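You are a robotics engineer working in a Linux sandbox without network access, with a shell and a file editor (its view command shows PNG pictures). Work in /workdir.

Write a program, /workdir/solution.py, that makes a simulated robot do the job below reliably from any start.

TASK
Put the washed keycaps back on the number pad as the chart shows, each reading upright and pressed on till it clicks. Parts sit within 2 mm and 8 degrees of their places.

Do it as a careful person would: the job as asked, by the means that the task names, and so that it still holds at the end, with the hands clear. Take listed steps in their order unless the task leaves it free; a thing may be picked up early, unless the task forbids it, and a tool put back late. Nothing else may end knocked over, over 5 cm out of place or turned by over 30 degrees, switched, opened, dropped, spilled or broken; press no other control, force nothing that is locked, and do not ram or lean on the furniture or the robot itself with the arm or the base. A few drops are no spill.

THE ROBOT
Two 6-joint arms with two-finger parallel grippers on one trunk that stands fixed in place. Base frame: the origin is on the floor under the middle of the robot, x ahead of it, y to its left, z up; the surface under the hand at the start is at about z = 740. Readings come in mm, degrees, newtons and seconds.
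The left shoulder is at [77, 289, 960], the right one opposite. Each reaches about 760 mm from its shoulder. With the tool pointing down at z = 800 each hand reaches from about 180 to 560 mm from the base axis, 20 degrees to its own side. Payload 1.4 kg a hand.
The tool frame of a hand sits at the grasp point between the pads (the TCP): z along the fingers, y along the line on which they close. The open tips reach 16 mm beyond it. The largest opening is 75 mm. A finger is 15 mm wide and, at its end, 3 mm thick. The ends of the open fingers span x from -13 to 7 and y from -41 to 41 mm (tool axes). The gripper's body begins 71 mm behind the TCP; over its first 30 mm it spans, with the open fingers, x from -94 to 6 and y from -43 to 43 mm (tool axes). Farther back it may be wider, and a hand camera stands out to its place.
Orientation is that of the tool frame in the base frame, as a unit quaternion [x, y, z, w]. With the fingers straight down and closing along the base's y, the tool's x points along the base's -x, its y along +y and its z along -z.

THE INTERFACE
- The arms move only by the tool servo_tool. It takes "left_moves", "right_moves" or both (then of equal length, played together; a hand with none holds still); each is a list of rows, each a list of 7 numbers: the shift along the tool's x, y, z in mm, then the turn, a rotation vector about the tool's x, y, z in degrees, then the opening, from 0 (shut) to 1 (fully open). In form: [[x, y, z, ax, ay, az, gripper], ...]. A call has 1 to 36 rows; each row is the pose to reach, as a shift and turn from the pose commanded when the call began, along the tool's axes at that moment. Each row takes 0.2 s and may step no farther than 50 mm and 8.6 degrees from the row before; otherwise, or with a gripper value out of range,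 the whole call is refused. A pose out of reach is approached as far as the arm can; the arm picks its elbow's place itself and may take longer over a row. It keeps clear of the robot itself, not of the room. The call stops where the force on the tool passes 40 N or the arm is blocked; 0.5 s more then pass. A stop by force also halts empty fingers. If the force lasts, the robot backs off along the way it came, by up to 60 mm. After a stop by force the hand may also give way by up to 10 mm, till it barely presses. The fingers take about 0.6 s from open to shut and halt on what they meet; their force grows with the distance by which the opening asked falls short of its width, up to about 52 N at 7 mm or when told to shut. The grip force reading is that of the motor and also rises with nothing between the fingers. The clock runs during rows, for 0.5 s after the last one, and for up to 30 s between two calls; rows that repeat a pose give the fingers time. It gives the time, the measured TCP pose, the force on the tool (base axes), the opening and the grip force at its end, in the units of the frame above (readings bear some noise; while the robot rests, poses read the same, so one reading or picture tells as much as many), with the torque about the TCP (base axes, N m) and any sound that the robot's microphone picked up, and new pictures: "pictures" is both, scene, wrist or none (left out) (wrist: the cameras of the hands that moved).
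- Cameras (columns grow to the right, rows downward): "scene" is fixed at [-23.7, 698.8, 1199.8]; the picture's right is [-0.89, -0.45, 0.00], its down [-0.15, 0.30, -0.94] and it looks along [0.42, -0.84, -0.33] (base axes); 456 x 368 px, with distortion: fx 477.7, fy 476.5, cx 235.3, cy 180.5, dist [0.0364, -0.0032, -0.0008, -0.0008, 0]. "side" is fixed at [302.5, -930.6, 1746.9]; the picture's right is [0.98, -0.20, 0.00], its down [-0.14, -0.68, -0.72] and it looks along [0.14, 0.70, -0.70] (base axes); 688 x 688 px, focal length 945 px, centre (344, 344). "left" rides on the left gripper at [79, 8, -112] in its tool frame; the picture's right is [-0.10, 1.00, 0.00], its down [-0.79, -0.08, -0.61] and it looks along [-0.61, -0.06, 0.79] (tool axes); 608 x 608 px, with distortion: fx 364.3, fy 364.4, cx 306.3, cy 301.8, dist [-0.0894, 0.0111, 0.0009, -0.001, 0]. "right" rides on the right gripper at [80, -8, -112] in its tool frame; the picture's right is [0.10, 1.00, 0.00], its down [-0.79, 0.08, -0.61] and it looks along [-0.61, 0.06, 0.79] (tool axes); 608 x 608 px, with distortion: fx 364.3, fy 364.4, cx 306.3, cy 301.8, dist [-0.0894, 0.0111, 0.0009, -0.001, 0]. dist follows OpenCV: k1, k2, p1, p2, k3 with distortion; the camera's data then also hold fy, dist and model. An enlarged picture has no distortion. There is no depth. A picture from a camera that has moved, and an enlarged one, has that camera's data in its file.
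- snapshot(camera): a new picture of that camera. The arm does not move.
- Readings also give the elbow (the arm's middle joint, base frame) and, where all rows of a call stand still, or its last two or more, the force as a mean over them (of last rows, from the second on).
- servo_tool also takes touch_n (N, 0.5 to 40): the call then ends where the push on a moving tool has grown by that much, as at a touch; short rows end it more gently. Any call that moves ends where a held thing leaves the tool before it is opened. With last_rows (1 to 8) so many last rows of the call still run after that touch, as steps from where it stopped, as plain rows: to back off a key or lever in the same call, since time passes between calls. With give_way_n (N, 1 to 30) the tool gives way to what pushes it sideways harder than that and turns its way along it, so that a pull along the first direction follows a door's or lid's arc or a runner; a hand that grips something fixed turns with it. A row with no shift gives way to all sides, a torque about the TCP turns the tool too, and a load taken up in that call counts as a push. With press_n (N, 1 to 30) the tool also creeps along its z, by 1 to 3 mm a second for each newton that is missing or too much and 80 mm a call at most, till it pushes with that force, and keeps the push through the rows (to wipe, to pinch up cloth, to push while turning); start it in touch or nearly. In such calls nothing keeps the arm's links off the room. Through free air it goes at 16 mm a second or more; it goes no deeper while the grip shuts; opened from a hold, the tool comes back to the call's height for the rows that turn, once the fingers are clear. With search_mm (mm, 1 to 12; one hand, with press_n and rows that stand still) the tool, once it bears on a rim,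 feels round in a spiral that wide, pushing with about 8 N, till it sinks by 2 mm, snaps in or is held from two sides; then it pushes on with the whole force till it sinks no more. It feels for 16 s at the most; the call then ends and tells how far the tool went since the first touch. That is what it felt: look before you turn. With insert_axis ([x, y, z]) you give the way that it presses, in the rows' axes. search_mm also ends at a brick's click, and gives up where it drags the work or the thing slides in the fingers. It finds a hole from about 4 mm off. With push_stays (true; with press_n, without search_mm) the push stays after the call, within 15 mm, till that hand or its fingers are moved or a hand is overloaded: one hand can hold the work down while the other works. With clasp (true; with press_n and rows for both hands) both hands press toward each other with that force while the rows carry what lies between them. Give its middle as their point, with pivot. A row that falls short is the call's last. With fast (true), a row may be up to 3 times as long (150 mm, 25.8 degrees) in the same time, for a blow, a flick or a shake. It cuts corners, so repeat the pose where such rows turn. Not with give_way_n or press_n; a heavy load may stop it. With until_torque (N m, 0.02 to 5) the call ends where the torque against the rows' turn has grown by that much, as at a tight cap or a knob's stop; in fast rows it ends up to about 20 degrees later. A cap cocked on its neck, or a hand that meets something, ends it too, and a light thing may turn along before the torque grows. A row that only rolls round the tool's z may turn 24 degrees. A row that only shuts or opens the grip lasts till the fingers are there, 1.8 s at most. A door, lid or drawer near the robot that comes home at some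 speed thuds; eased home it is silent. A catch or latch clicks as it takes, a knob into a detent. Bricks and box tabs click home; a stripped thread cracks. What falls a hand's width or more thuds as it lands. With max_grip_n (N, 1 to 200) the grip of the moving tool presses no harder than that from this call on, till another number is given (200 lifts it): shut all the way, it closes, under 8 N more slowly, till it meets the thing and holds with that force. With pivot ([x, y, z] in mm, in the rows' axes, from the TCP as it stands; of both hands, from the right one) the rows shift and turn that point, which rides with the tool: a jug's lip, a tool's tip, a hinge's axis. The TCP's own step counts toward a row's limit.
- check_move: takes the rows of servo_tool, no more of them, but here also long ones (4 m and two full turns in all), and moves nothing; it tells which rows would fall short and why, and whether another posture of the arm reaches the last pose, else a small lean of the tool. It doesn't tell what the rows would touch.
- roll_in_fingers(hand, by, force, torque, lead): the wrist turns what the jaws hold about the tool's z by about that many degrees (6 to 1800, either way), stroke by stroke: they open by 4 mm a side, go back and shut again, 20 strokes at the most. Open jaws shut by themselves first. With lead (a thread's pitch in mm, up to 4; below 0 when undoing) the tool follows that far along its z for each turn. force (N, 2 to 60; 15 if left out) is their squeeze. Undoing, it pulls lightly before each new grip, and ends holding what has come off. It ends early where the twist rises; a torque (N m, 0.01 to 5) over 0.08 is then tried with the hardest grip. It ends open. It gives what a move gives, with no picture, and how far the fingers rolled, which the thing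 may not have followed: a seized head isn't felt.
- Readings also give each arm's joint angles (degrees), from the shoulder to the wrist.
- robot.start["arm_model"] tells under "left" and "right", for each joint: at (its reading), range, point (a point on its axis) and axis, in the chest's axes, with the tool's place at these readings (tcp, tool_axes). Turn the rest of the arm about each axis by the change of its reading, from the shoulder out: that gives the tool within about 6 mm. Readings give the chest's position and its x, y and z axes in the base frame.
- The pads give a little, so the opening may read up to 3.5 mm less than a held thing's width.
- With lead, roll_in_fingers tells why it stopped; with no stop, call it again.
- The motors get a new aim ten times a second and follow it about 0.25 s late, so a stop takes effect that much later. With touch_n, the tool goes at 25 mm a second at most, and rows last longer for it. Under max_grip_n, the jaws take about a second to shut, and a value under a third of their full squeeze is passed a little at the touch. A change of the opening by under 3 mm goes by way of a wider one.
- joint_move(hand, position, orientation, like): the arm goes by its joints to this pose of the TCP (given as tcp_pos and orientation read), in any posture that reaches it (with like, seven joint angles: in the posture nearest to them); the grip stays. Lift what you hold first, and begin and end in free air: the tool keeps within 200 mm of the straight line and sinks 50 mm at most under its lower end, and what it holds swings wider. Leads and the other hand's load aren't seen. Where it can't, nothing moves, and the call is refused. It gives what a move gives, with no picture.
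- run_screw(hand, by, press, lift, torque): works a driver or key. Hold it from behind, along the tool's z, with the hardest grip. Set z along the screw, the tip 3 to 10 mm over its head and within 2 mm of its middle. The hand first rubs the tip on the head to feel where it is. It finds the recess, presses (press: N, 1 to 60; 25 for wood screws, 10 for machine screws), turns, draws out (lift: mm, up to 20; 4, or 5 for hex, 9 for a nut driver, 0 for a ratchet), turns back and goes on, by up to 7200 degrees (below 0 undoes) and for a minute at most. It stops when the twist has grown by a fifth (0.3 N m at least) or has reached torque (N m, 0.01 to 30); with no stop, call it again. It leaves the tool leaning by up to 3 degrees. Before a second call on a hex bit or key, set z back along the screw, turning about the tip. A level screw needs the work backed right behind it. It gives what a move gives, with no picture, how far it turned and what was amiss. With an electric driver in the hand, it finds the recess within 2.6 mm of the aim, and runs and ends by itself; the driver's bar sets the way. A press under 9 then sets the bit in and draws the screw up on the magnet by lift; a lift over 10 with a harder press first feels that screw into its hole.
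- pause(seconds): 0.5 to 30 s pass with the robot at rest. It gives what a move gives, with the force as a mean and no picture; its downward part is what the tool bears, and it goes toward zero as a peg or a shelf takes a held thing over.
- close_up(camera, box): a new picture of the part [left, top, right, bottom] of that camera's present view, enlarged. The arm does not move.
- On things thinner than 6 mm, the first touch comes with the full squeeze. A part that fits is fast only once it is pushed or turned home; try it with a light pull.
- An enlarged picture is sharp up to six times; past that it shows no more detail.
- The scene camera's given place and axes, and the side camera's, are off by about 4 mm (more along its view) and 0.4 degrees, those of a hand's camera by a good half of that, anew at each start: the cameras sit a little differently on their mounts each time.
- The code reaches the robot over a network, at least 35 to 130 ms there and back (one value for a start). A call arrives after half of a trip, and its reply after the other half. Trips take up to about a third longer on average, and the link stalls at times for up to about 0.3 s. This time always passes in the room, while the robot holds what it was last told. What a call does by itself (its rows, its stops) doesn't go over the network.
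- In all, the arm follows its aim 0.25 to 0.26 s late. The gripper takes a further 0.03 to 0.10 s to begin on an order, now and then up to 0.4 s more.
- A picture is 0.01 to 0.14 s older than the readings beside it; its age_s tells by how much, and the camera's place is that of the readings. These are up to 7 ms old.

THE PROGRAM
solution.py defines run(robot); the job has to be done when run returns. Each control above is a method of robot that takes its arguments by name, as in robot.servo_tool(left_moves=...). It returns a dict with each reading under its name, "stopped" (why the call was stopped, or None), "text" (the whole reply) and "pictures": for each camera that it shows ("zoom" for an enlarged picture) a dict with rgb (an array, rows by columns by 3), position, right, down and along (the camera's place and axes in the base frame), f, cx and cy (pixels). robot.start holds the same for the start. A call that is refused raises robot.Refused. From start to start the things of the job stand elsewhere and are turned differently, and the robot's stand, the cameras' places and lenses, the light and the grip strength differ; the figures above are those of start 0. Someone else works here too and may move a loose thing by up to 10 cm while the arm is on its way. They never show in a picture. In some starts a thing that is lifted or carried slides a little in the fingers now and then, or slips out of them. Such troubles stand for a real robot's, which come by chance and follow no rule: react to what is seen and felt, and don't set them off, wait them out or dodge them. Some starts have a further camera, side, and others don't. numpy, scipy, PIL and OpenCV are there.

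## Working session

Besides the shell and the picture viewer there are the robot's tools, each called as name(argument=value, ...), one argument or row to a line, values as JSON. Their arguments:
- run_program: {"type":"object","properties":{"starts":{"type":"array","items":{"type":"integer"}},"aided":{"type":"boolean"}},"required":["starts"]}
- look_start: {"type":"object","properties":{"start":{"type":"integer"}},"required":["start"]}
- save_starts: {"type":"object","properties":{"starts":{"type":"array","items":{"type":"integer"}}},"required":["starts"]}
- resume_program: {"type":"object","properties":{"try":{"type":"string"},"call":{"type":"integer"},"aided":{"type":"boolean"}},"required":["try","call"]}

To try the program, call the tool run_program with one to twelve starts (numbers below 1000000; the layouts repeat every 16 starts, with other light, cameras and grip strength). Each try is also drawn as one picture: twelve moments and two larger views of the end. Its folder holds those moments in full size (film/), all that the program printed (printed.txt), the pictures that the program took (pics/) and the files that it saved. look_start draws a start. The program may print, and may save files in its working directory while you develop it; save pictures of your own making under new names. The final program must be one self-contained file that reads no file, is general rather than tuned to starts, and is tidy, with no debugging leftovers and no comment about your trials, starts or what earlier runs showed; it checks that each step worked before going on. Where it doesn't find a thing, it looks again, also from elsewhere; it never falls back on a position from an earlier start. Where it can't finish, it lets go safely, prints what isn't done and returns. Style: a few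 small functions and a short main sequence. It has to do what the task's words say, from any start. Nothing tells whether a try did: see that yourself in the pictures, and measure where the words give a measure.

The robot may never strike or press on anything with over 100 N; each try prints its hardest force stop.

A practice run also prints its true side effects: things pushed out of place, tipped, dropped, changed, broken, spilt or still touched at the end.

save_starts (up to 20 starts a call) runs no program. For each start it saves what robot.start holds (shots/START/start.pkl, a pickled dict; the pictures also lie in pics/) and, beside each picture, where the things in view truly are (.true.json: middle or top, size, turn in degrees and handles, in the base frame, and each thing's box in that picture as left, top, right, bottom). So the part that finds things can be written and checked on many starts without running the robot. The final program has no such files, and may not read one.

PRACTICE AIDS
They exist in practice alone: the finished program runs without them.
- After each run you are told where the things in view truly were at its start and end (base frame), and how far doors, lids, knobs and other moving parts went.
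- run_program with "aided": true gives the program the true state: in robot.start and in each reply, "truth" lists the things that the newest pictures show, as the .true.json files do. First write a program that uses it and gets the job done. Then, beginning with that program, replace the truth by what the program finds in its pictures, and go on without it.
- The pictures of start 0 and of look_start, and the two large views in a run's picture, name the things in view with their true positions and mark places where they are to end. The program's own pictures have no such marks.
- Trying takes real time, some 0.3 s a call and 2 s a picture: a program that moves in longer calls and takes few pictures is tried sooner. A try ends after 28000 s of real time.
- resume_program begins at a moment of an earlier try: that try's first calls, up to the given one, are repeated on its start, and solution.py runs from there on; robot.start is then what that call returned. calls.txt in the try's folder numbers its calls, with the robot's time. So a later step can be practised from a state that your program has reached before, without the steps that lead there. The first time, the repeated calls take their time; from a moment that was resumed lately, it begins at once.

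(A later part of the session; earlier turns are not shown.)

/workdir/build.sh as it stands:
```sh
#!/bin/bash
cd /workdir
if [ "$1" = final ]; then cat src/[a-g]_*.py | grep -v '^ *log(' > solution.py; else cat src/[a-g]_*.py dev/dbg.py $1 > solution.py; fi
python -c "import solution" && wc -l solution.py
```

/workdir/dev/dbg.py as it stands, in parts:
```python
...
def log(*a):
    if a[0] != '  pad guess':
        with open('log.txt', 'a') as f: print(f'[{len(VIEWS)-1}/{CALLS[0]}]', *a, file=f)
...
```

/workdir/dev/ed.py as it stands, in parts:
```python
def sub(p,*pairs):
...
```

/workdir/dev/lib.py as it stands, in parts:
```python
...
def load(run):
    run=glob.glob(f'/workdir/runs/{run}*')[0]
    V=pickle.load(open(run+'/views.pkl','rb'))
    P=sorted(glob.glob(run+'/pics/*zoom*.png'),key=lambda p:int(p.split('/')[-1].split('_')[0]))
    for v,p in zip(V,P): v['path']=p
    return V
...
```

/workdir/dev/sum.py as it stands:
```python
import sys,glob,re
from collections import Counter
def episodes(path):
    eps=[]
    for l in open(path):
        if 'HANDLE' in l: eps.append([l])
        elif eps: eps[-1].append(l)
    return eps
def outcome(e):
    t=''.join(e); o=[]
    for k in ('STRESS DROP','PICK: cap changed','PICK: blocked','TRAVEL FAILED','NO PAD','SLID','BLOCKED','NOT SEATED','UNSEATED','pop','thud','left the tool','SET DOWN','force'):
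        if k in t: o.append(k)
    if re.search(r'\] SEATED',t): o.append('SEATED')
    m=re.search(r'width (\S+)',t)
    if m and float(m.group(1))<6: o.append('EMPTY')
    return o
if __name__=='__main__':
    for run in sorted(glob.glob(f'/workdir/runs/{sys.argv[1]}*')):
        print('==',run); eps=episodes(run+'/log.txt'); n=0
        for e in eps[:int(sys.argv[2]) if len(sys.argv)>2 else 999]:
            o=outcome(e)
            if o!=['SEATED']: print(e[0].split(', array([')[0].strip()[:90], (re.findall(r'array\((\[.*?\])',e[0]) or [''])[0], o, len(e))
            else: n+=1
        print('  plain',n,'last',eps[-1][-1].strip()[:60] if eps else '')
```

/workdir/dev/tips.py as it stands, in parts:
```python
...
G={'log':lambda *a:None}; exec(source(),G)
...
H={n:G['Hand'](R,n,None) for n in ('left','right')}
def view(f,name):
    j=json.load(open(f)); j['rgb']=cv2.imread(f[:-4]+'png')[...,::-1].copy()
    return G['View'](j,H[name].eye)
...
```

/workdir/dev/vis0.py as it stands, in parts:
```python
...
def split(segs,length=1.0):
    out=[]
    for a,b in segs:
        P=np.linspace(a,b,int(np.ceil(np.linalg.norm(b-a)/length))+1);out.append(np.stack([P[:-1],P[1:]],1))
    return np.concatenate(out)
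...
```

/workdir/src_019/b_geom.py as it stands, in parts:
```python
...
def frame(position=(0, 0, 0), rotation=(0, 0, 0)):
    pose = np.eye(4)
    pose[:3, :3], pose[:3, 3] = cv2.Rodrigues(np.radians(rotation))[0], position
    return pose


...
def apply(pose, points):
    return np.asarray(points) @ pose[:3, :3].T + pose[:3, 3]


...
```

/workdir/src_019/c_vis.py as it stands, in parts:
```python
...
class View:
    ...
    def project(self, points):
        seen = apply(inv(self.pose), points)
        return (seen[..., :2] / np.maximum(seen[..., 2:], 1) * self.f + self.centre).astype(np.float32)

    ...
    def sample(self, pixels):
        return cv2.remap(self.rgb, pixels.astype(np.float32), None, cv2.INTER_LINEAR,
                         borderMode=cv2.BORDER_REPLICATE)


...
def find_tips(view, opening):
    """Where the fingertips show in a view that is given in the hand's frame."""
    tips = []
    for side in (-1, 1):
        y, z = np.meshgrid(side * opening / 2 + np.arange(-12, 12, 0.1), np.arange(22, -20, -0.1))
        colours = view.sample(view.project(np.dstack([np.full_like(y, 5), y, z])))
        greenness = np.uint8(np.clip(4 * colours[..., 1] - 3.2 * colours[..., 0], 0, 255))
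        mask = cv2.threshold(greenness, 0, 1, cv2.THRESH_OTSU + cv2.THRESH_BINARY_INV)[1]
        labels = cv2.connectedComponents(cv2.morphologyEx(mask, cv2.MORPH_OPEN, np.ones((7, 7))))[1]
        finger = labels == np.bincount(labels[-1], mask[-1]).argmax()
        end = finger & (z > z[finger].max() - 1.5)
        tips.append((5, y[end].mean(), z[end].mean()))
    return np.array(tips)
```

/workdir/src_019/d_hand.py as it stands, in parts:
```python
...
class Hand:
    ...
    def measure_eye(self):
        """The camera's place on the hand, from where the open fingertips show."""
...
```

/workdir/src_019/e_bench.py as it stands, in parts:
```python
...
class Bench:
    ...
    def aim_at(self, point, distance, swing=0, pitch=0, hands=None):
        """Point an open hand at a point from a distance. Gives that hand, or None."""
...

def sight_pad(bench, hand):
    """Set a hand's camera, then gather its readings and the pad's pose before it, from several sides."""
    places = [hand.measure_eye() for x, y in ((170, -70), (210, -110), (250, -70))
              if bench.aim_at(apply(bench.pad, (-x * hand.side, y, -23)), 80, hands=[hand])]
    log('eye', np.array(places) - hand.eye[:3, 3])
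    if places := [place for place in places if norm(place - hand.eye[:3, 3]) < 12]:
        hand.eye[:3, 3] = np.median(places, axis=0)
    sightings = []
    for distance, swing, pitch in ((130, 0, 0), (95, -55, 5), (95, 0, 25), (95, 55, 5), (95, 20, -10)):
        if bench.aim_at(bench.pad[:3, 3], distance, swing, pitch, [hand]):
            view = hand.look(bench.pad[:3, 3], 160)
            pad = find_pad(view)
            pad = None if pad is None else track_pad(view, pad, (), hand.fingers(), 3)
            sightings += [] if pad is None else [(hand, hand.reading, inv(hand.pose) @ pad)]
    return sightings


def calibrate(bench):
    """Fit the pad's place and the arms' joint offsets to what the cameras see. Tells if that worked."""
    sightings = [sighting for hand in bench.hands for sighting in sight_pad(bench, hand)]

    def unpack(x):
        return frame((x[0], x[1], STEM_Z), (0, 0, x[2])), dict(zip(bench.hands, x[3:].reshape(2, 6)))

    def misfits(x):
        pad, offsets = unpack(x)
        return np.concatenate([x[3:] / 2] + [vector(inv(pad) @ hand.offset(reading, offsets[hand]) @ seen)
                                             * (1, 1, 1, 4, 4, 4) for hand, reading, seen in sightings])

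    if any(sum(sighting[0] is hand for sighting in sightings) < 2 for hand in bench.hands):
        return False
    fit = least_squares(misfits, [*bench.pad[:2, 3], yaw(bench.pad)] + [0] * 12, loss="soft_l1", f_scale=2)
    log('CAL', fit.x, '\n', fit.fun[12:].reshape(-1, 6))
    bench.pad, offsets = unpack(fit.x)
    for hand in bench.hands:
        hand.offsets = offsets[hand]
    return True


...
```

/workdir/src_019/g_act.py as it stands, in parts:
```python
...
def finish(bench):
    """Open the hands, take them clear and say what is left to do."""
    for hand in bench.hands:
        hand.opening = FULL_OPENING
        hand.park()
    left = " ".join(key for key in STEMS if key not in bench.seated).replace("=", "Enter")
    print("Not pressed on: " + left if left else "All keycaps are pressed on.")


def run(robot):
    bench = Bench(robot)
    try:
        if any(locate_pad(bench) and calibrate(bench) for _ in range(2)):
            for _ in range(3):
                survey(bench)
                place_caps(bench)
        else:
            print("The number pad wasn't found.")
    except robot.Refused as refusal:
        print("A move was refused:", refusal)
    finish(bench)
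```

```bash
cd /workdir/dev && cat ed.py && python - <<'E'
from ed import *
sub('c_',("""        colours = view.sample(view.project(np.dstack([np.full_like(y, 5), y, z])))
        greenness = np.uint8(np.clip(4 * colours[..., 1] - 3.2 * colours[..., 0], 0, 255))
""","""        red, green, _ = cv2.split(view.sample(view.project(np.dstack([np.full_like(y, 5), y, z]))))
        greenness = np.uint8(np.maximum(100 * (2 * green - red) / (green + 50), 0))
"""),('''"""Where the fingertips show in a view that is given in the hand's frame."""''','''"""Where the black fingertips show against the board, in a view that is given in the hand's frame."""'''))
sub('e_',('''def sight_pad(bench, hand):
    """Set a hand's camera, then gather its readings and the pad's pose before it, from several sides."""
    places = [hand.measure_eye() for x, y in ((170, -70), (210, -110), (250, -70))
              if bench.aim_at(apply(bench.pad, (-x * hand.side, y, -23)), 80, hands=[hand])]
    log('eye', np.array(places) - hand.eye[:3, 3])
    if places := [place for place in places if norm(place - hand.eye[:3, 3]) < 12]:
        hand.eye[:3, 3] = np.median(places, axis=0)
    sightings = []
''','''def set_eye(bench, hand):
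    """Measure a camera's place over several parts of the board. Tells if three results came to agree."""
    places = []
    for swing, (x, y) in product((0, 40, -40, 20), ((170, -70), (210, -110), (250, -70))):
        if bench.aim_at(apply(bench.pad, (-x * hand.side, y, -23)), 80, swing, hands=[hand]):
            places.append(hand.measure_eye())
            log('eye', places[-1] - hand.eye[:3, 3])
            alike = [place for place in places if norm(place - places[-1]) < 0.6]
            if len(alike) > 2 and norm(places[-1] - hand.eye[:3, 3]) < 16:
                hand.eye[:3, 3] = np.median(alike, axis=0)
                return True
    return False


def sight_pad(bench, hand):
    """Gather a hand's readings and the pad's pose before it, from several sides."""
    sightings = []
'''),('''    sightings = [sighting for hand in bench.hands for sighting in sight_pad(bench, hand)]
''','''    sightings = [each for hand in bench.hands if set_eye(bench, hand) for each in sight_pad(bench, hand)]
'''))
sub('g_',('''print("The number pad wasn't found.")''','''print("The number pad or the fingertips couldn't be made out.")'''),
('''"""Open the hands, take them clear and say what is left to do."""''','''"""Let go, take the hands clear and say what is left to do."""'''))
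E
python - <<'E'
from tips import *
D=pickle.load(open('/workdir/dev/tips.pkl','rb'))
def place(t,name):
    a,b=t-H[name].eye[:3,3]
    return (5,0,-.7)-(a+b)/2*78.25/np.linalg.norm(a-b)
P=np.array([place(G['find_tips'](view(d['f'],d['name']),75),d['name']) for d in D]).reshape(-1,3,3)
print(np.sort(np.linalg.norm(np.ptp(P,axis=1),axis=1))[-6:], P[-1]-H['right'].eye[:3,3])
E
cd .. && ./build.sh && awk 'length>110' src/*.py | grep -v 'log('; df -h /workdir | tail -1; du -sh runs
```

```text
def sub(p,*pairs):
    import glob
    p=glob.glob('/workdir/src/'+p+'*')[0] if '/' not in p else p
    s=open(p).read()
    for a,b in pairs:
        assert s.count(a)==1,(p,s.count(a),a)
        s=s.replace(a,b)
    open(p,'w').write(s)
[0.21 0.28 0.3  0.31 0.44 0.65] [[-1.79 -0.67  2.35]
 [-1.8  -0.77  2.32]
 [-1.86 -0.64  2.33]]
1214 solution.py
/dev/vda        252G   25G   57G  31% /
23G	runs
```

run_program(
  starts=[640008,200,216,232,300001,300002,300003,300004,300005,300006,300007,300010],
)

```text
start 640008: the program ran to its end; ended at 1092 s after 748 calls; force stops 0; side effects: none; picture: runs/020_start640008/film.png
truly, at the start (base frame, mm): seven keycap middle [596.0, 129.0, 753.0], turned 135.0 degrees; eight keycap middle [571.0, 208.0, 753.0], turned 117.0 degrees; nine keycap middle [354.0, 40.0, 753.0], turned -92.0 degrees; minus keycap middle [550.0, 52.0, 753.0], turned 168.0 degrees; four keycap middle [262.0, -68.0, 753.0], turned -104.0 degrees; five keycap middle [523.0, 131.0, 753.0], turned 124.0 degrees; six keycap middle [447.0, 192.0, 753.0], turned 48.0 degrees; plus keycap middle [427.0, 123.0, 753.0], turned 79.0 degrees; one keycap middle [390.0, 12.0, 753.0], turned 56.0 degrees; two keycap middle [604.0, -160.0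, 750.0], turned -114.0 degrees; three keycap middle [383.0, 69.0, 753.0], turned 27.0 degrees; enter keycap middle [490.0, 169.0, 753.0], turned -133.0 degrees; zero keycap middle [414.0, -50.0, 753.0], turned 65.0 degrees; percent keycap middle [498.0, -174.0, 753.0], turned 153.0 degrees; point keycap middle [510.0, -248.0, 752.0], turned -179.0 degrees; number pad middle [515.0, -21.0, 759.0], turned -135.0 degrees
truly, at the end (base frame, mm): seven keycap middle [554.0, -18.0, 772.0], turned -135.0 degrees; eight keycap middle [540.0, -31.0, 772.0], turned -135.0 degrees; nine keycap middle [527.0, -45.0, 772.0], turned -135.0 degrees; minus keycap middle [513.0, -58.0, 772.0], turned -135.0 degrees; four keycap middle [540.0, -4.0, 772.0], turned -136.0 degrees; five keycap middle [527.0, -18.0, 772.0], turned -136.0 degrees; six keycap middle [513.0, -31.0, 772.0], turned -136.0 degrees; plus keycap middle [500.0, -45.0, 772.0], turned -136.0 degrees; one keycap middle [527.0, 9.0, 772.0], turned -134.0 degrees; two keycap middle [513.0, -4.0, 772.0], turned -137.0 degrees; three keycap middle [500.0, -18.0, 772.0], turned -136.0 degrees; enter keycap middle [480.0, -24.0, 772.0], turned -132.0 degrees; zero keycap middle [513.0, 23.0, 772.0], turned -135.0 degrees; percent keycap middle [500.0, 9.0, 772.0], turned -137.0 degrees; point keycap middle [486.0, -4.0, 772.0], turned -136.0 degrees
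All keycaps are pressed on.

start 200: the program ran to its end; ended at 1055 s after 725 calls; force stops 0; side effects: none; picture: runs/020_start200/film.png
truly, at the start (base frame, mm): seven keycap middle [596.0, 129.0, 753.0], turned 135.0 degrees; eight keycap middle [571.0, 208.0, 753.0], turned 117.0 degrees; nine keycap middle [354.0, 40.0, 753.0], turned -92.0 degrees; minus keycap middle [550.0, 52.0, 753.0], turned 168.0 degrees; four keycap middle [262.0, -68.0, 753.0], turned -104.0 degrees; five keycap middle [523.0, 131.0, 753.0], turned 124.0 degrees; six keycap middle [447.0, 192.0, 753.0], turned 48.0 degrees; plus keycap middle [427.0, 123.0, 753.0], turned 79.0 degrees; one keycap middle [390.0, 12.0, 753.0], turned 56.0 degrees; two keycap middle [604.0, -160.0, 750.0], turned -114.0 degrees; three keycap middle [383.0, 69.0, 753.0], turned 27.0 degrees; enter keycap middle [490.0, 169.0, 753.0], turned -133.0 degrees; zero keycap middle [414.0, -50.0, 753.0], turned 65.0 degrees; percent keycap middle [498.0, -174.0, 753.0], turned 153.0 degrees; point keycap middle [510.0, -248.0, 752.0], turned -179.0 degrees; number pad middle [515.0, -21.0, 759.0], turned -135.0 degrees
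truly, at the end (base frame, mm): seven keycap middle [554.0, -18.0, 772.0], turned -135.0 degrees; eight keycap middle [540.0, -31.0, 772.0], turned -135.0 degrees; nine keycap middle [527.0, -45.0, 772.0], turned -135.0 degrees; minus keycap middle [514.0, -58.0, 772.0], turned -135.0 degrees; four keycap middle [540.0, -4.0, 772.0], turned -135.0 degrees; five keycap middle [527.0, -18.0, 772.0], turned -135.0 degrees; six keycap middle [514.0, -31.0, 772.0], turned -134.0 degrees; plus keycap middle [500.0, -45.0, 772.0], turned -137.0 degrees; one keycap middle [527.0, 9.0, 772.0], turned -135.0 degrees; two keycap middle [514.0, -4.0, 772.0], turned -135.0 degrees; three keycap middle [500.0, -18.0, 772.0], turned -135.0 degrees; enter keycap middle [480.0, -24.0, 772.0], turned -133.0 degrees; zero keycap middle [514.0, 23.0, 772.0], turned -137.0 degrees; percent keycap middle [500.0, 9.0, 772.0], turned -139.0 degrees; point keycap middle [487.0, -4.0, 772.0], turned -136.0 degrees
All keycaps are pressed on.

start 216: the program ran to its end; ended at 1168 s after 814 calls; force stops 0; side effects: none; picture: runs/020_start216/film.png
truly, at the start (base frame, mm): seven keycap middle [596.0, 129.0, 753.0], turned 135.0 degrees; eight keycap middle [571.0, 208.0, 753.0], turned 117.0 degrees; nine keycap middle [354.0, 40.0, 753.0], turned -92.0 degrees; minus keycap middle [550.0, 52.0, 753.0], turned 168.0 degrees; four keycap middle [262.0, -68.0, 753.0], turned -104.0 degrees; five keycap middle [523.0, 131.0, 753.0], turned 124.0 degrees; six keycap middle [447.0, 192.0, 753.0], turned 48.0 degrees; plus keycap middle [427.0, 123.0, 753.0], turned 79.0 degrees; one keycap middle [390.0, 12.0, 753.0], turned 56.0 degrees; two keycap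 middle [604.0, -160.0, 750.0], turned -114.0 degrees; three keycap middle [383.0, 69.0, 753.0], turned 27.0 degrees; enter keycap middle [490.0, 169.0, 753.0], turned -133.0 degrees; zero keycap middle [414.0, -50.0, 753.0], turned 65.0 degrees; percent keycap middle [498.0, -174.0, 753.0], turned 153.0 degrees; point keycap middle [510.0, -248.0, 752.0], turned -179.0 degrees; number pad middle [515.0, -21.0, 759.0], turned -135.0 degrees
truly, at the end (base frame, mm): seven keycap middle [554.0, -18.0, 772.0], turned -135.0 degrees; eight keycap middle [540.0, -31.0, 772.0], turned -135.0 degrees; nine keycap middle [527.0, -45.0, 772.0], turned -134.0 degrees; minus keycap middle [513.0, -58.0, 772.0], turned -135.0 degrees; four keycap middle [540.0, -4.0, 772.0], turned -135.0 degrees; five keycap middle [527.0, -18.0, 772.0], turned -137.0 degrees; six keycap middle [513.0, -31.0, 772.0], turned -136.0 degrees; plus keycap middle [500.0, -45.0, 772.0], turned -135.0 degrees; one keycap middle [527.0, 9.0, 772.0], turned -135.0 degrees; two keycap middle [513.0, -4.0, 772.0], turned -135.0 degrees; three keycap middle [500.0, -18.0, 772.0], turned -136.0 degrees; enter keycap middle [480.0, -24.0, 772.0], turned -133.0 degrees; zero keycap middle [514.0, 23.0, 772.0], turned -135.0 degrees; percent keycap middle [500.0, 9.0, 772.0], turned -138.0 degrees; point keycap middle [487.0, -4.0, 772.0], turned -134.0 degrees
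All keycaps are pressed on.

start 232: the program ran to its end; ended at 1205 s after 806 calls; force stops 0; side effects: none; picture: runs/020_start232/film.png
truly, at the start (base frame, mm): seven keycap middle [596.0, 129.0, 753.0], turned 135.0 degrees; eight keycap middle [571.0, 208.0, 753.0], turned 117.0 degrees; nine keycap middle [354.0, 40.0, 753.0], turned -92.0 degrees; minus keycap middle [550.0, 52.0, 753.0], turned 168.0 degrees; four keycap middle [262.0, -68.0, 753.0], turned -104.0 degrees; five keycap middle [523.0, 131.0, 753.0], turned 124.0 degrees; six keycap middle [447.0, 192.0, 753.0], turned 48.0 degrees; plus keycap middle [427.0, 123.0, 753.0], turned 79.0 degrees; one keycap middle [390.0, 12.0, 753.0], turned 56.0 degrees; two keycap middle [604.0, -160.0, 750.0], turned -114.0 degrees; three keycap middle [383.0, 69.0, 753.0], turned 27.0 degrees; enter keycap middle [490.0, 169.0, 753.0], turned -133.0 degrees; zero keycap middle [414.0, -50.0, 753.0], turned 65.0 degrees; percent keycap middle [498.0, -174.0, 753.0], turned 153.0 degrees; point keycap middle [510.0, -248.0, 752.0], turned -179.0 degrees; green work board middle [498.0, -3.0, 746.0], turned -135.0 degrees
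truly, at the end (base frame, mm): seven keycap middle [554.0, -18.0, 772.0], turned -135.0 degrees; eight keycap middle [540.0, -31.0, 772.0], turned -135.0 degrees; nine keycap middle [527.0, -45.0, 772.0], turned -133.0 degrees; minus keycap middle [513.0, -58.0, 772.0], turned -132.0 degrees; four keycap middle [540.0, -4.0, 772.0], turned -135.0 degrees; five keycap middle [527.0, -18.0, 772.0], turned -137.0 degrees; six keycap middle [513.0, -31.0, 772.0], turned -136.0 degrees; plus keycap middle [500.0, -45.0, 772.0], turned -137.0 degrees; one keycap middle [527.0, 9.0, 772.0], turned -135.0 degrees; two keycap middle [513.0, -4.0, 772.0], turned -136.0 degrees; three keycap middle [500.0, -18.0, 772.0], turned -135.0 degrees; enter keycap middle [480.0, -24.0, 772.0], turned -134.0 degrees; zero keycap middle [513.0, 23.0, 772.0], turned -138.0 degrees; percent keycap middle [500.0, 9.0, 772.0], turned -133.0 degrees; point keycap middle [487.0, -4.0, 772.0], turned -135.0 degrees
All keycaps are pressed on.

start 300001: the program ran to its end; ended at 935 s after 644 calls; force stops 0; side effects: none; picture: runs/020_start300001/film.png
truly, at the start (base frame, mm): seven keycap middle [334.0, 149.0, 753.0], turned -90.0 degrees; eight keycap middle [316.0, 274.0, 753.0], turned 159.0 degrees; nine keycap middle [499.0, 293.0, 753.0], turned 52.0 degrees; minus keycap middle [480.0, 329.0, 753.0], turned 2.0 degrees; four keycap middle [577.0, 54.0, 753.0], turned 86.0 degrees; five keycap middle [335.0, -106.0, 753.0], turned 122.0 degrees; six keycap middle [574.0, -151.0, 753.0], turned 55.0 degrees; plus keycap middle [510.0, 217.0, 753.0], turned -103.0 degrees; one keycap middle [585.0, 153.0, 753.0], turned 164.0 degrees; two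 keycap middle [611.0, 89.0, 753.0], turned 30.0 degrees; three keycap middle [415.0, -88.0, 753.0], turned 7.0 degrees; enter keycap middle [327.0, 106.0, 753.0], turned -101.0 degrees; zero keycap middle [529.0, -124.0, 753.0], turned -10.0 degrees; percent keycap middle [395.0, 32.0, 753.0], turned -29.0 degrees; point keycap middle [324.0, 45.0, 753.0], turned -65.0 degrees; green work board middle [454.0, 100.0, 746.0], turned -90.0 degrees
truly, at the end (base frame, mm): seven keycap middle [504.0, 128.0, 772.0], turned -90.0 degrees; eight keycap middle [504.0, 109.0, 772.0], turned -90.0 degrees; nine keycap middle [504.0, 90.0, 772.0], turned -90.0 degrees; minus keycap middle [504.0, 71.0, 772.0], turned -88.0 degrees; four keycap middle [485.0, 128.0, 772.0], turned -90.0 degrees; five keycap middle [485.0, 109.0, 772.0], turned -91.0 degrees; six keycap middle [485.0, 90.0, 772.0], turned -89.0 degrees; plus keycap middle [485.0, 71.0, 772.0], turned -89.0 degrees; one keycap middle [466.0, 128.0, 772.0], turned -90.0 degrees; two keycap middle [466.0, 109.0, 772.0], turned -88.0 degrees; three keycap middle [466.0, 90.0, 772.0], turned -90.0 degrees; enter keycap middle [456.0, 71.0, 772.0], turned -90.0 degrees; zero keycap middle [447.0, 128.0, 772.0], turned -91.0 degrees; percent keycap middle [447.0, 109.0, 772.0], turned -88.0 degrees; point keycap middle [447.0, 90.0, 772.0], turned -90.0 degrees; green work board middle [454.0, 100.0, 746.0], turned -90.0 degrees
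All keycaps are pressed on.

start 300002: the program ran to its end; ended at 772 s after 557 calls; force stops 0; side effects: none; picture: runs/020_start300002/film.png
truly, at the start (base frame, mm): seven keycap middle [307.0, -134.0, 753.0], turned 145.0 degrees; eight keycap middle [264.0, -58.0, 753.0], turned -155.0 degrees; nine keycap middle [394.0, -79.0, 753.0], turned -168.0 degrees; minus keycap middle [258.0, 38.0, 753.0], turned 99.0 degrees; four keycap middle [461.0, 141.0, 753.0], turned -105.0 degrees; five keycap middle [296.0, 133.0, 753.0], turned 161.0 degrees; six keycap middle [547.0, 147.0, 753.0], turned 42.0 degrees; plus keycap middle [236.0, 86.0, 753.0], turned 151.0 degrees; one keycap middle [551.0, 92.0, 753.0], turned -132.0 degrees; two keycap middle [458.0, 306.0, 753.0], turned 96.0 degrees; three keycap middle [340.0, 27.0, 753.0], turned -113.0 degrees; enter keycap middle [308.0, -47.0, 753.0], turned -159.0 degrees; zero keycap middle [356.0, 255.0, 753.0], turned 147.0 degrees; percent keycap middle [569.0, -16.0, 753.0], turned 140.0 degrees; point keycap middle [499.0, 141.0, 753.0], turned 35.0 degrees; green work board middle [404.0, 50.0, 746.0], turned -90.0 degrees
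truly, at the end (base frame, mm): seven keycap middle [454.0, 79.0, 772.0], turned -90.0 degrees; eight keycap middle [454.0, 60.0, 772.0], turned -90.0 degrees; nine keycap middle [454.0, 41.0, 772.0], turned -89.0 degrees; minus keycap middle [454.0, 22.0, 772.0], turned -89.0 degrees; four keycap middle [435.0, 79.0, 772.0], turned -91.0 degrees; five keycap middle [435.0, 60.0, 772.0], turned -88.0 degrees; six keycap middle [435.0, 41.0, 772.0], turned -91.0 degrees; plus keycap middle [435.0, 22.0, 772.0], turned -90.0 degrees; one keycap middle [416.0, 79.0, 772.0], turned -90.0 degrees; two keycap middle [416.0, 60.0, 772.0], turned -89.0 degrees; three keycap middle [416.0, 41.0, 772.0], turned -89.0 degrees; enter keycap middle [406.0, 22.0, 772.0], turned -90.0 degrees; zero keycap middle [397.0, 79.0, 772.0], turned -90.0 degrees; percent keycap middle [397.0, 60.0, 772.0], turned -90.0 degrees; point keycap middle [397.0, 41.0, 772.0], turned -90.0 degrees; green work board middle [404.0, 50.0, 746.0], turned -90.0 degrees
All keycaps are pressed on.

start 300003: the program ran to its end; ended at 807 s after 579 calls; force stops 0; side effects: none; picture: runs/020_start300003/film.png
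truly, at the start (base frame, mm): seven keycap middle [343.0, -215.0, 753.0], turned -166.0 degrees; eight keycap middle [251.0, 76.0, 753.0], turned -30.0 degrees; nine keycap middle [292.0, 136.0, 753.0], turned -70.0 degrees; minus keycap middle [609.0, 66.0, 745.0], turned 179.0 degrees; four keycap middle [511.0, -73.0, 753.0], turned 168.0 degrees; five keycap middle [299.0, 172.0, 753.0], turned -17.0 degrees; six keycap middle [260.0, -43.0, 753.0], turned 33.0 degrees; plus keycap middle [345.0, -26.0, 753.0], turned -172.0 degrees; one keycap middle [273.0, -180.0, 753.0], turned 58.0 degrees; two keycap middle [442.0, 70.0, 753.0], turned -3.0 degrees; three keycap middle [549.0, -120.0, 753.0], turned -47.0 degrees; enter keycap middle [346.0, 162.0, 753.0], turned -65.0 degrees; zero keycap middle [412.0, -198.0, 753.0], turned 0.0 degrees; percent keycap middle [426.0, -156.0, 753.0], turned -85.0 degrees; point keycap middle [601.0, -82.0, 745.0], turned -57.0 degrees; green work board middle [404.0, 0.0, 746.0], turned -90.0 degrees
truly, at the end (base frame, mm): seven keycap middle [454.0, 29.0, 772.0], turned -90.0 degrees; eight keycap middle [454.0, 10.0, 772.0], turned -89.0 degrees; nine keycap middle [454.0, -9.0, 772.0], turned -90.0 degrees; minus keycap middle [454.0, -28.0, 772.0], turned -89.0 degrees; four keycap middle [435.0, 29.0, 772.0], turned -90.0 degrees; five keycap middle [435.0, 10.0, 772.0], turned -88.0 degrees; six keycap middle [435.0, -9.0, 772.0], turned -89.0 degrees; plus keycap middle [435.0, -28.0, 772.0], turned -92.0 degrees; one keycap middle [416.0, 29.0, 772.0], turned -92.0 degrees; two keycap middle [416.0, 10.0, 772.0], turned -91.0 degrees; three keycap middle [416.0, -9.0, 772.0], turned -88.0 degrees;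 enter keycap middle [406.0, -28.0, 772.0], turned -89.0 degrees; zero keycap middle [397.0, 29.0, 772.0], turned -90.0 degrees; percent keycap middle [397.0, 10.0, 772.0], turned -90.0 degrees; point keycap middle [397.0, -9.0, 772.0], turned -90.0 degrees
All keycaps are pressed on.

start 300004: the program ran to its end; ended at 1027 s after 687 calls; force stops 0; side effects: none; picture: runs/020_start300004/film.png
truly, at the start (base frame, mm): seven keycap middle [594.0, -10.0, 753.0], turned 121.0 degrees; eight keycap middle [526.0, 208.0, 753.0], turned -25.0 degrees; nine keycap middle [340.0, -64.0, 753.0], turned -170.0 degrees; minus keycap middle [580.0, 152.0, 753.0], turned -153.0 degrees; four keycap middle [337.0, -237.0, 753.0], turned -43.0 degrees; five keycap middle [475.0, -272.0, 753.0], turned 127.0 degrees; six keycap middle [482.0, 112.0, 753.0], turned 1.0 degrees; plus keycap middle [385.0, -128.0, 753.0], turned 82.0 degrees; one keycap middle [389.0, -252.0, 753.0], turned 6.0 degrees; two keycap middle [337.0, 142.0, 753.0], turned 131.0 degrees; three keycap middle [430.0, -153.0, 753.0], turned -35.0 degrees; enter keycap middle [659.0, 65.0, 745.0], turned -180.0 degrees; zero keycap middle [390.0, 55.0, 753.0], turned 134.0 degrees; percent keycap middle [531.0, 146.0, 753.0], turned 5.0 degrees; point keycap middle [612.0, -265.0, 753.0], turned -70.0 degrees; green work board middle [454.0, -50.0, 746.0], turned -90.0 degrees
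truly, at the end (base frame, mm): seven keycap middle [504.0, -21.0, 772.0], turned -90.0 degrees; eight keycap middle [504.0, -40.0, 772.0], turned -87.0 degrees; nine keycap middle [504.0, -59.0, 772.0], turned -90.0 degrees; minus keycap middle [504.0, -78.0, 772.0], turned -90.0 degrees; four keycap middle [485.0, -21.0, 772.0], turned -90.0 degrees; five keycap middle [485.0, -40.0, 772.0], turned -90.0 degrees; six keycap middle [485.0, -59.0, 772.0], turned -90.0 degrees; plus keycap middle [485.0, -78.0, 772.0], turned -89.0 degrees; one keycap middle [466.0, -21.0, 772.0], turned -90.0 degrees; two keycap middle [466.0, -40.0, 772.0], turned -87.0 degrees; three keycap middle [466.0, -59.0, 772.0], turned -89.0 degrees; enter keycap middle [457.0, -78.0, 772.0], turned -90.0 degrees; zero keycap middle [447.0, -21.0, 772.0], turned -90.0 degrees; percent keycap middle [447.0, -40.0, 772.0], turned -89.0 degrees; point keycap middle [447.0, -59.0, 772.0], turned -91.0 degrees
All keycaps are pressed on.

start 300005: the program ran to its end; ended at 789 s after 562 calls; force stops 0; side effects: none; picture: runs/020_start300005/film.png
truly, at the start (base frame, mm): seven keycap middle [525.0, 223.0, 753.0], turned -178.0 degrees; eight keycap middle [232.0, 119.0, 753.0], turned 18.0 degrees; nine keycap middle [505.0, 32.0, 753.0], turned 174.0 degrees; minus keycap middle [311.0, 207.0, 753.0], turned 93.0 degrees; four keycap middle [539.0, -92.0, 750.0], turned 99.0 degrees; five keycap middle [180.0, 114.0, 753.0], turned -62.0 degrees; six keycap middle [244.0, -226.0, 753.0], turned -118.0 degrees; plus keycap middle [392.0, -97.0, 753.0], turned 89.0 degrees; one keycap middle [252.0, -89.0, 753.0], turned 33.0 degrees; two keycap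 middle [498.0, 161.0, 753.0], turned 145.0 degrees; three keycap middle [555.0, -173.0, 745.0], turned 93.0 degrees; enter keycap middle [250.0, -28.0, 753.0], turned -95.0 degrees; zero keycap middle [469.0, 25.0, 753.0], turned -161.0 degrees; percent keycap middle [501.0, -219.0, 753.0], turned 19.0 degrees; point keycap middle [491.0, -121.0, 753.0], turned 108.0 degrees; number pad middle [379.0, 0.0, 759.0], turned -90.0 degrees
truly, at the end (base frame, mm): seven keycap middle [404.0, 29.0, 772.0], turned -90.0 degrees; eight keycap middle [404.0, 10.0, 772.0], turned -90.0 degrees; nine keycap middle [404.0, -9.0, 772.0], turned -91.0 degrees; minus keycap middle [404.0, -28.0, 772.0], turned -90.0 degrees; four keycap middle [385.0, 29.0, 772.0], turned -90.0 degrees; five keycap middle [385.0, 10.0, 772.0], turned -92.0 degrees; six keycap middle [385.0, -9.0, 772.0], turned -91.0 degrees; plus keycap middle [385.0, -28.0, 772.0], turned -90.0 degrees; one keycap middle [366.0, 29.0, 772.0], turned -90.0 degrees; two keycap middle [366.0, 10.0, 772.0], turned -88.0 degrees; three keycap middle [366.0, -9.0, 772.0], turned -89.0 degrees; enter keycap middle [356.0, -28.0, 772.0], turned -91.0 degrees; zero keycap middle [347.0, 29.0, 772.0], turned -90.0 degrees; percent keycap middle [347.0, 10.0, 772.0], turned -90.0 degrees; point keycap middle [347.0, -9.0, 772.0], turned -92.0 degrees
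All keycaps are pressed on.

start 300006: the program ran to its end; ended at 774 s after 554 calls; force stops 0; side effects: none; picture: runs/020_start300006/film.png
truly, at the start (base frame, mm): seven keycap middle [311.0, 134.0, 753.0], turned -79.0 degrees; eight keycap middle [298.0, -43.0, 753.0], turned 118.0 degrees; nine keycap middle [454.0, 14.0, 753.0], turned 130.0 degrees; minus keycap middle [529.0, -162.0, 753.0], turned -108.0 degrees; four keycap middle [344.0, -223.0, 753.0], turned 152.0 degrees; five keycap middle [207.0, 35.0, 753.0], turned 147.0 degrees; six keycap middle [376.0, -103.0, 753.0], turned -107.0 degrees; plus keycap middle [292.0, 205.0, 753.0], turned 178.0 degrees; one keycap middle [458.0, -191.0, 753.0], turned -61.0 degrees; two keycap middle [517.0, -110.0, 753.0], turned 31.0 degrees; three keycap middle [558.0, 176.0, 745.0], turned -46.0 degrees; enter keycap middle [255.0, 45.0, 753.0], turned -179.0 degrees; zero keycap middle [493.0, 98.0, 753.0], turned -113.0 degrees; percent keycap middle [501.0, -216.0, 753.0], turned -171.0 degrees; point keycap middle [356.0, 206.0, 753.0], turned -5.0 degrees; number pad middle [379.0, 0.0, 759.0], turned -90.0 degrees
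truly, at the end (base frame, mm): seven keycap middle [404.0, 29.0, 772.0], turned -90.0 degrees; eight keycap middle [404.0, 10.0, 772.0], turned -88.0 degrees; nine keycap middle [404.0, -9.0, 772.0], turned -87.0 degrees; minus keycap middle [404.0, -28.0, 772.0], turned -90.0 degrees; four keycap middle [385.0, 29.0, 772.0], turned -90.0 degrees; five keycap middle [385.0, 10.0, 772.0], turned -92.0 degrees; six keycap middle [385.0, -9.0, 772.0], turned -92.0 degrees; plus keycap middle [385.0, -28.0, 772.0], turned -90.0 degrees; one keycap middle [366.0, 29.0, 772.0], turned -90.0 degrees; two keycap middle [366.0, 10.0, 772.0], turned -88.0 degrees; three keycap middle [366.0, -9.0, 772.0], turned -90.0 degrees; enter keycap middle [356.0, -28.0, 772.0], turned -88.0 degrees; zero keycap middle [347.0, 29.0, 772.0], turned -89.0 degrees; percent keycap middle [347.0, 10.0, 772.0], turned -88.0 degrees; point keycap middle [347.0, -9.0, 772.0], turned -88.0 degrees
All keycaps are pressed on.

start 300007: the program ran to its end; ended at 1743 s after 1152 calls; force stops 2, the hardest at 45 N; side effects: none; picture: runs/020_start300007/film.png
truly, at the start (base frame, mm): seven keycap middle [473.0, -177.0, 753.0], turned 121.0 degrees; eight keycap middle [389.0, -35.0, 753.0], turned 10.0 degrees; nine keycap middle [559.0, -39.0, 753.0], turned -21.0 degrees; minus keycap middle [513.0, 80.0, 753.0], turned -58.0 degrees; four keycap middle [292.0, -306.0, 753.0], turned 20.0 degrees; five keycap middle [528.0, -252.0, 753.0], turned -11.0 degrees; six keycap middle [519.0, -326.0, 753.0], turned 177.0 degrees; plus keycap middle [660.0, -195.0, 745.0], turned -174.0 degrees; one keycap middle [333.0, -187.0, 753.0], turned 179.0 degrees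; two keycap middle [556.0, -151.0, 753.0], turned -146.0 degrees; three keycap middle [423.0, -179.0, 753.0], turned 170.0 degrees; enter keycap middle [323.0, -58.0, 753.0], turned 109.0 degrees; zero keycap middle [640.0, -146.0, 750.0], turned -105.0 degrees; percent keycap middle [445.0, 134.0, 753.0], turned 163.0 degrees; point keycap middle [359.0, -106.0, 753.0], turned 32.0 degrees; green work board middle [454.0, -100.0, 746.0], turned -90.0 degrees
truly, at the end (base frame, mm): seven keycap middle [325.0, -114.0, 783.0], turned -92.0 degrees; eight keycap middle [324.0, -133.0, 783.0], turned -92.0 degrees; nine keycap middle [323.0, -152.0, 782.0], turned -90.0 degrees; minus keycap middle [323.0, -171.0, 782.0], turned -92.0 degrees; four keycap middle [306.0, -113.0, 779.0], turned -92.0 degrees; five keycap middle [327.0, 15.0, 753.0], turned -93.0 degrees; six keycap middle [315.0, -156.0, 767.0], turned -126.0 degrees; plus keycap middle [304.0, -170.0, 779.0], turned -94.0 degrees; one keycap middle [391.0, 3.0, 753.0], turned -91.0 degrees; two keycap middle [337.0, -174.0, 753.0], turned -92.0 degrees; three keycap middle [423.0, -179.0, 753.0], turned 170.0 degrees; enter keycap middle [323.0, -58.0, 753.0], turned 109.0 degrees; zero keycap middle [379.0, -234.0, 753.0], turned -92.0 degrees; percent keycap middle [445.0, 134.0, 753.0], turned 163.0 degrees; point keycap middle [360.0, -106.0, 753.0], turned 33.0 degrees; green work board middle [454.0, -100.0, 746.0], turned -90.0 degrees
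BUDGET

start 300010: the program ran to its end; ended at 787 s after 592 calls; force stops 0; side effects: none; picture: runs/020_start300010/film.png
truly, at the start (base frame, mm): seven keycap middle [304.0, 113.0, 753.0], turned -155.0 degrees; eight keycap middle [393.0, -133.0, 753.0], turned -174.0 degrees; nine keycap middle [510.0, 25.0, 753.0], turned -55.0 degrees; minus keycap middle [493.0, 223.0, 753.0], turned 8.0 degrees; four keycap middle [246.0, -196.0, 753.0], turned 10.0 degrees; five keycap middle [257.0, 28.0, 753.0], turned 173.0 degrees; six keycap middle [499.0, 79.0, 753.0], turned -112.0 degrees; plus keycap middle [234.0, -14.0, 753.0], turned 35.0 degrees; one keycap middle [331.0, 151.0, 753.0], turned -45.0 degrees; two keycap middle [205.0, 117.0, 753.0], turned -92.0 degrees; three keycap middle [522.0, -35.0, 753.0], turned -121.0 degrees; enter keycap middle [227.0, 239.0, 753.0], turned -43.0 degrees; zero keycap middle [314.0, 271.0, 753.0], turned -27.0 degrees; percent keycap middle [297.0, -165.0, 753.0], turned -180.0 degrees; point keycap middle [367.0, 275.0, 753.0], turned -94.0 degrees; number pad middle [379.0, 50.0, 759.0], turned -90.0 degrees
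truly, at the end (base frame, mm): seven keycap middle [404.0, 79.0, 772.0], turned -90.0 degrees; eight keycap middle [404.0, 60.0, 772.0], turned -90.0 degrees; nine keycap middle [404.0, 41.0, 772.0], turned -90.0 degrees; minus keycap middle [403.0, 22.0, 772.0], turned -90.0 degrees; four keycap middle [385.0, 79.0, 772.0], turned -86.0 degrees; five keycap middle [385.0, 60.0, 772.0], turned -89.0 degrees; six keycap middle [384.0, 41.0, 772.0], turned -90.0 degrees; plus keycap middle [384.0, 22.0, 772.0], turned -90.0 degrees; one keycap middle [366.0, 79.0, 772.0], turned -88.0 degrees; two keycap middle [365.0, 60.0, 772.0], turned -93.0 degrees; three keycap middle [365.0, 41.0, 772.0], turned -93.0 degrees; enter keycap middle [356.0, 22.0, 772.0], turned -92.0 degrees; zero keycap middle [346.0, 79.0, 772.0], turned -90.0 degrees; percent keycap middle [346.0, 60.0, 772.0], turned -92.0 degrees; point keycap middle [346.0, 41.0, 772.0], turned -88.0 degrees; number pad middle [379.0, 50.0, 759.0], turned -90.0 degrees
All keycaps are pressed on.
```

```bash
cd /workdir && python dev/sum.py 020_start300007 26 | cut -c1-200
```

```text
== /workdir/runs/020_start300007
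[40/76] HANDLE None [ 642.71 -134.56  751.97] 44 shift ('right' [28., 40.,  0.] ['SET DOWN'] 17
[48/97] HANDLE None [ 664.3  -183.63  746.83] 180 shift ('right' [28., 50.,  0.] ['SET DOWN'] 14
[55/116] HANDLE None [332.69  16.36 755.36] 99 shift ('right' [28., 50.,  0.] ['SET DOWN'] 13
[171/419] HANDLE 2 [ 558.2  -141.05  753.55] 0 direct ('right' [28., 15.,  0.] ['NOT SEATED'] 34
[188/456] HANDLE 2 [465.68 -89.19 772.7 ] 43 shift ('right' [28., 25., 59.] ['NOT SEATED', 'pop', 'force', 'EMPTY'] 43
[204/490] HANDLE 2 [470.06 -87.76 776.84] 48 shift ('right' [28., 15., 63.] ['left the tool', 'EMPTY'] 25
[212/508] HANDLE 5 [488.85 -77.66 778.12] 4 shift ('right' [28., 15., 13.] ['left the tool', 'EMPTY'] 26
[220/527] HANDLE 2 [470.9  -86.97 777.2 ] 47 shift ('right' [32., 45., 68.] ['EMPTY'] 22
[227/543] HANDLE 5 [489.24 -78.04 778.16] 4 shift ('right' [28., 15., 12.] ['NOT SEATED', 'pop', 'SET DOWN'] 126
[278/653] HANDLE 2 [474.23 -83.39 777.3 ] 44 shift ('right' [28., 20.,  0.] ['PICK: cap changed'] 10
[282/661] HANDLE 1 [472.05 -57.16 777.68] 0 shift ('right' [29., 15., 15.] ['PICK: blocked'] 27
[291/681] HANDLE 2 [467.23 -82.04 778.33] 42 shift ('right' [22., 45., 18.] ['SET DOWN'] 26
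[298/699] HANDLE 1 [472.79 -57.41 778.42] 0 shift ('right' [28., 15.,  0.] ['NOT SEATED', 'pop', 'SET DOWN'] 56
[317/740] HANDLE 4 [473.21 -40.76 779.02] 0 shift ('right' [28., 15.,  0.] ['NOT SEATED', 'pop', 'SET DOWN', 'force'] 225
[421/950] HANDLE None [ 350.33 -152.21  759.91] 69 shift ('right' [ 30., -30.,   7.] ['PICK: cap changed'] 204
  plain 9 last [524/1152] find [489.8  -79.93 777.  ] (None, array([499.56,
```

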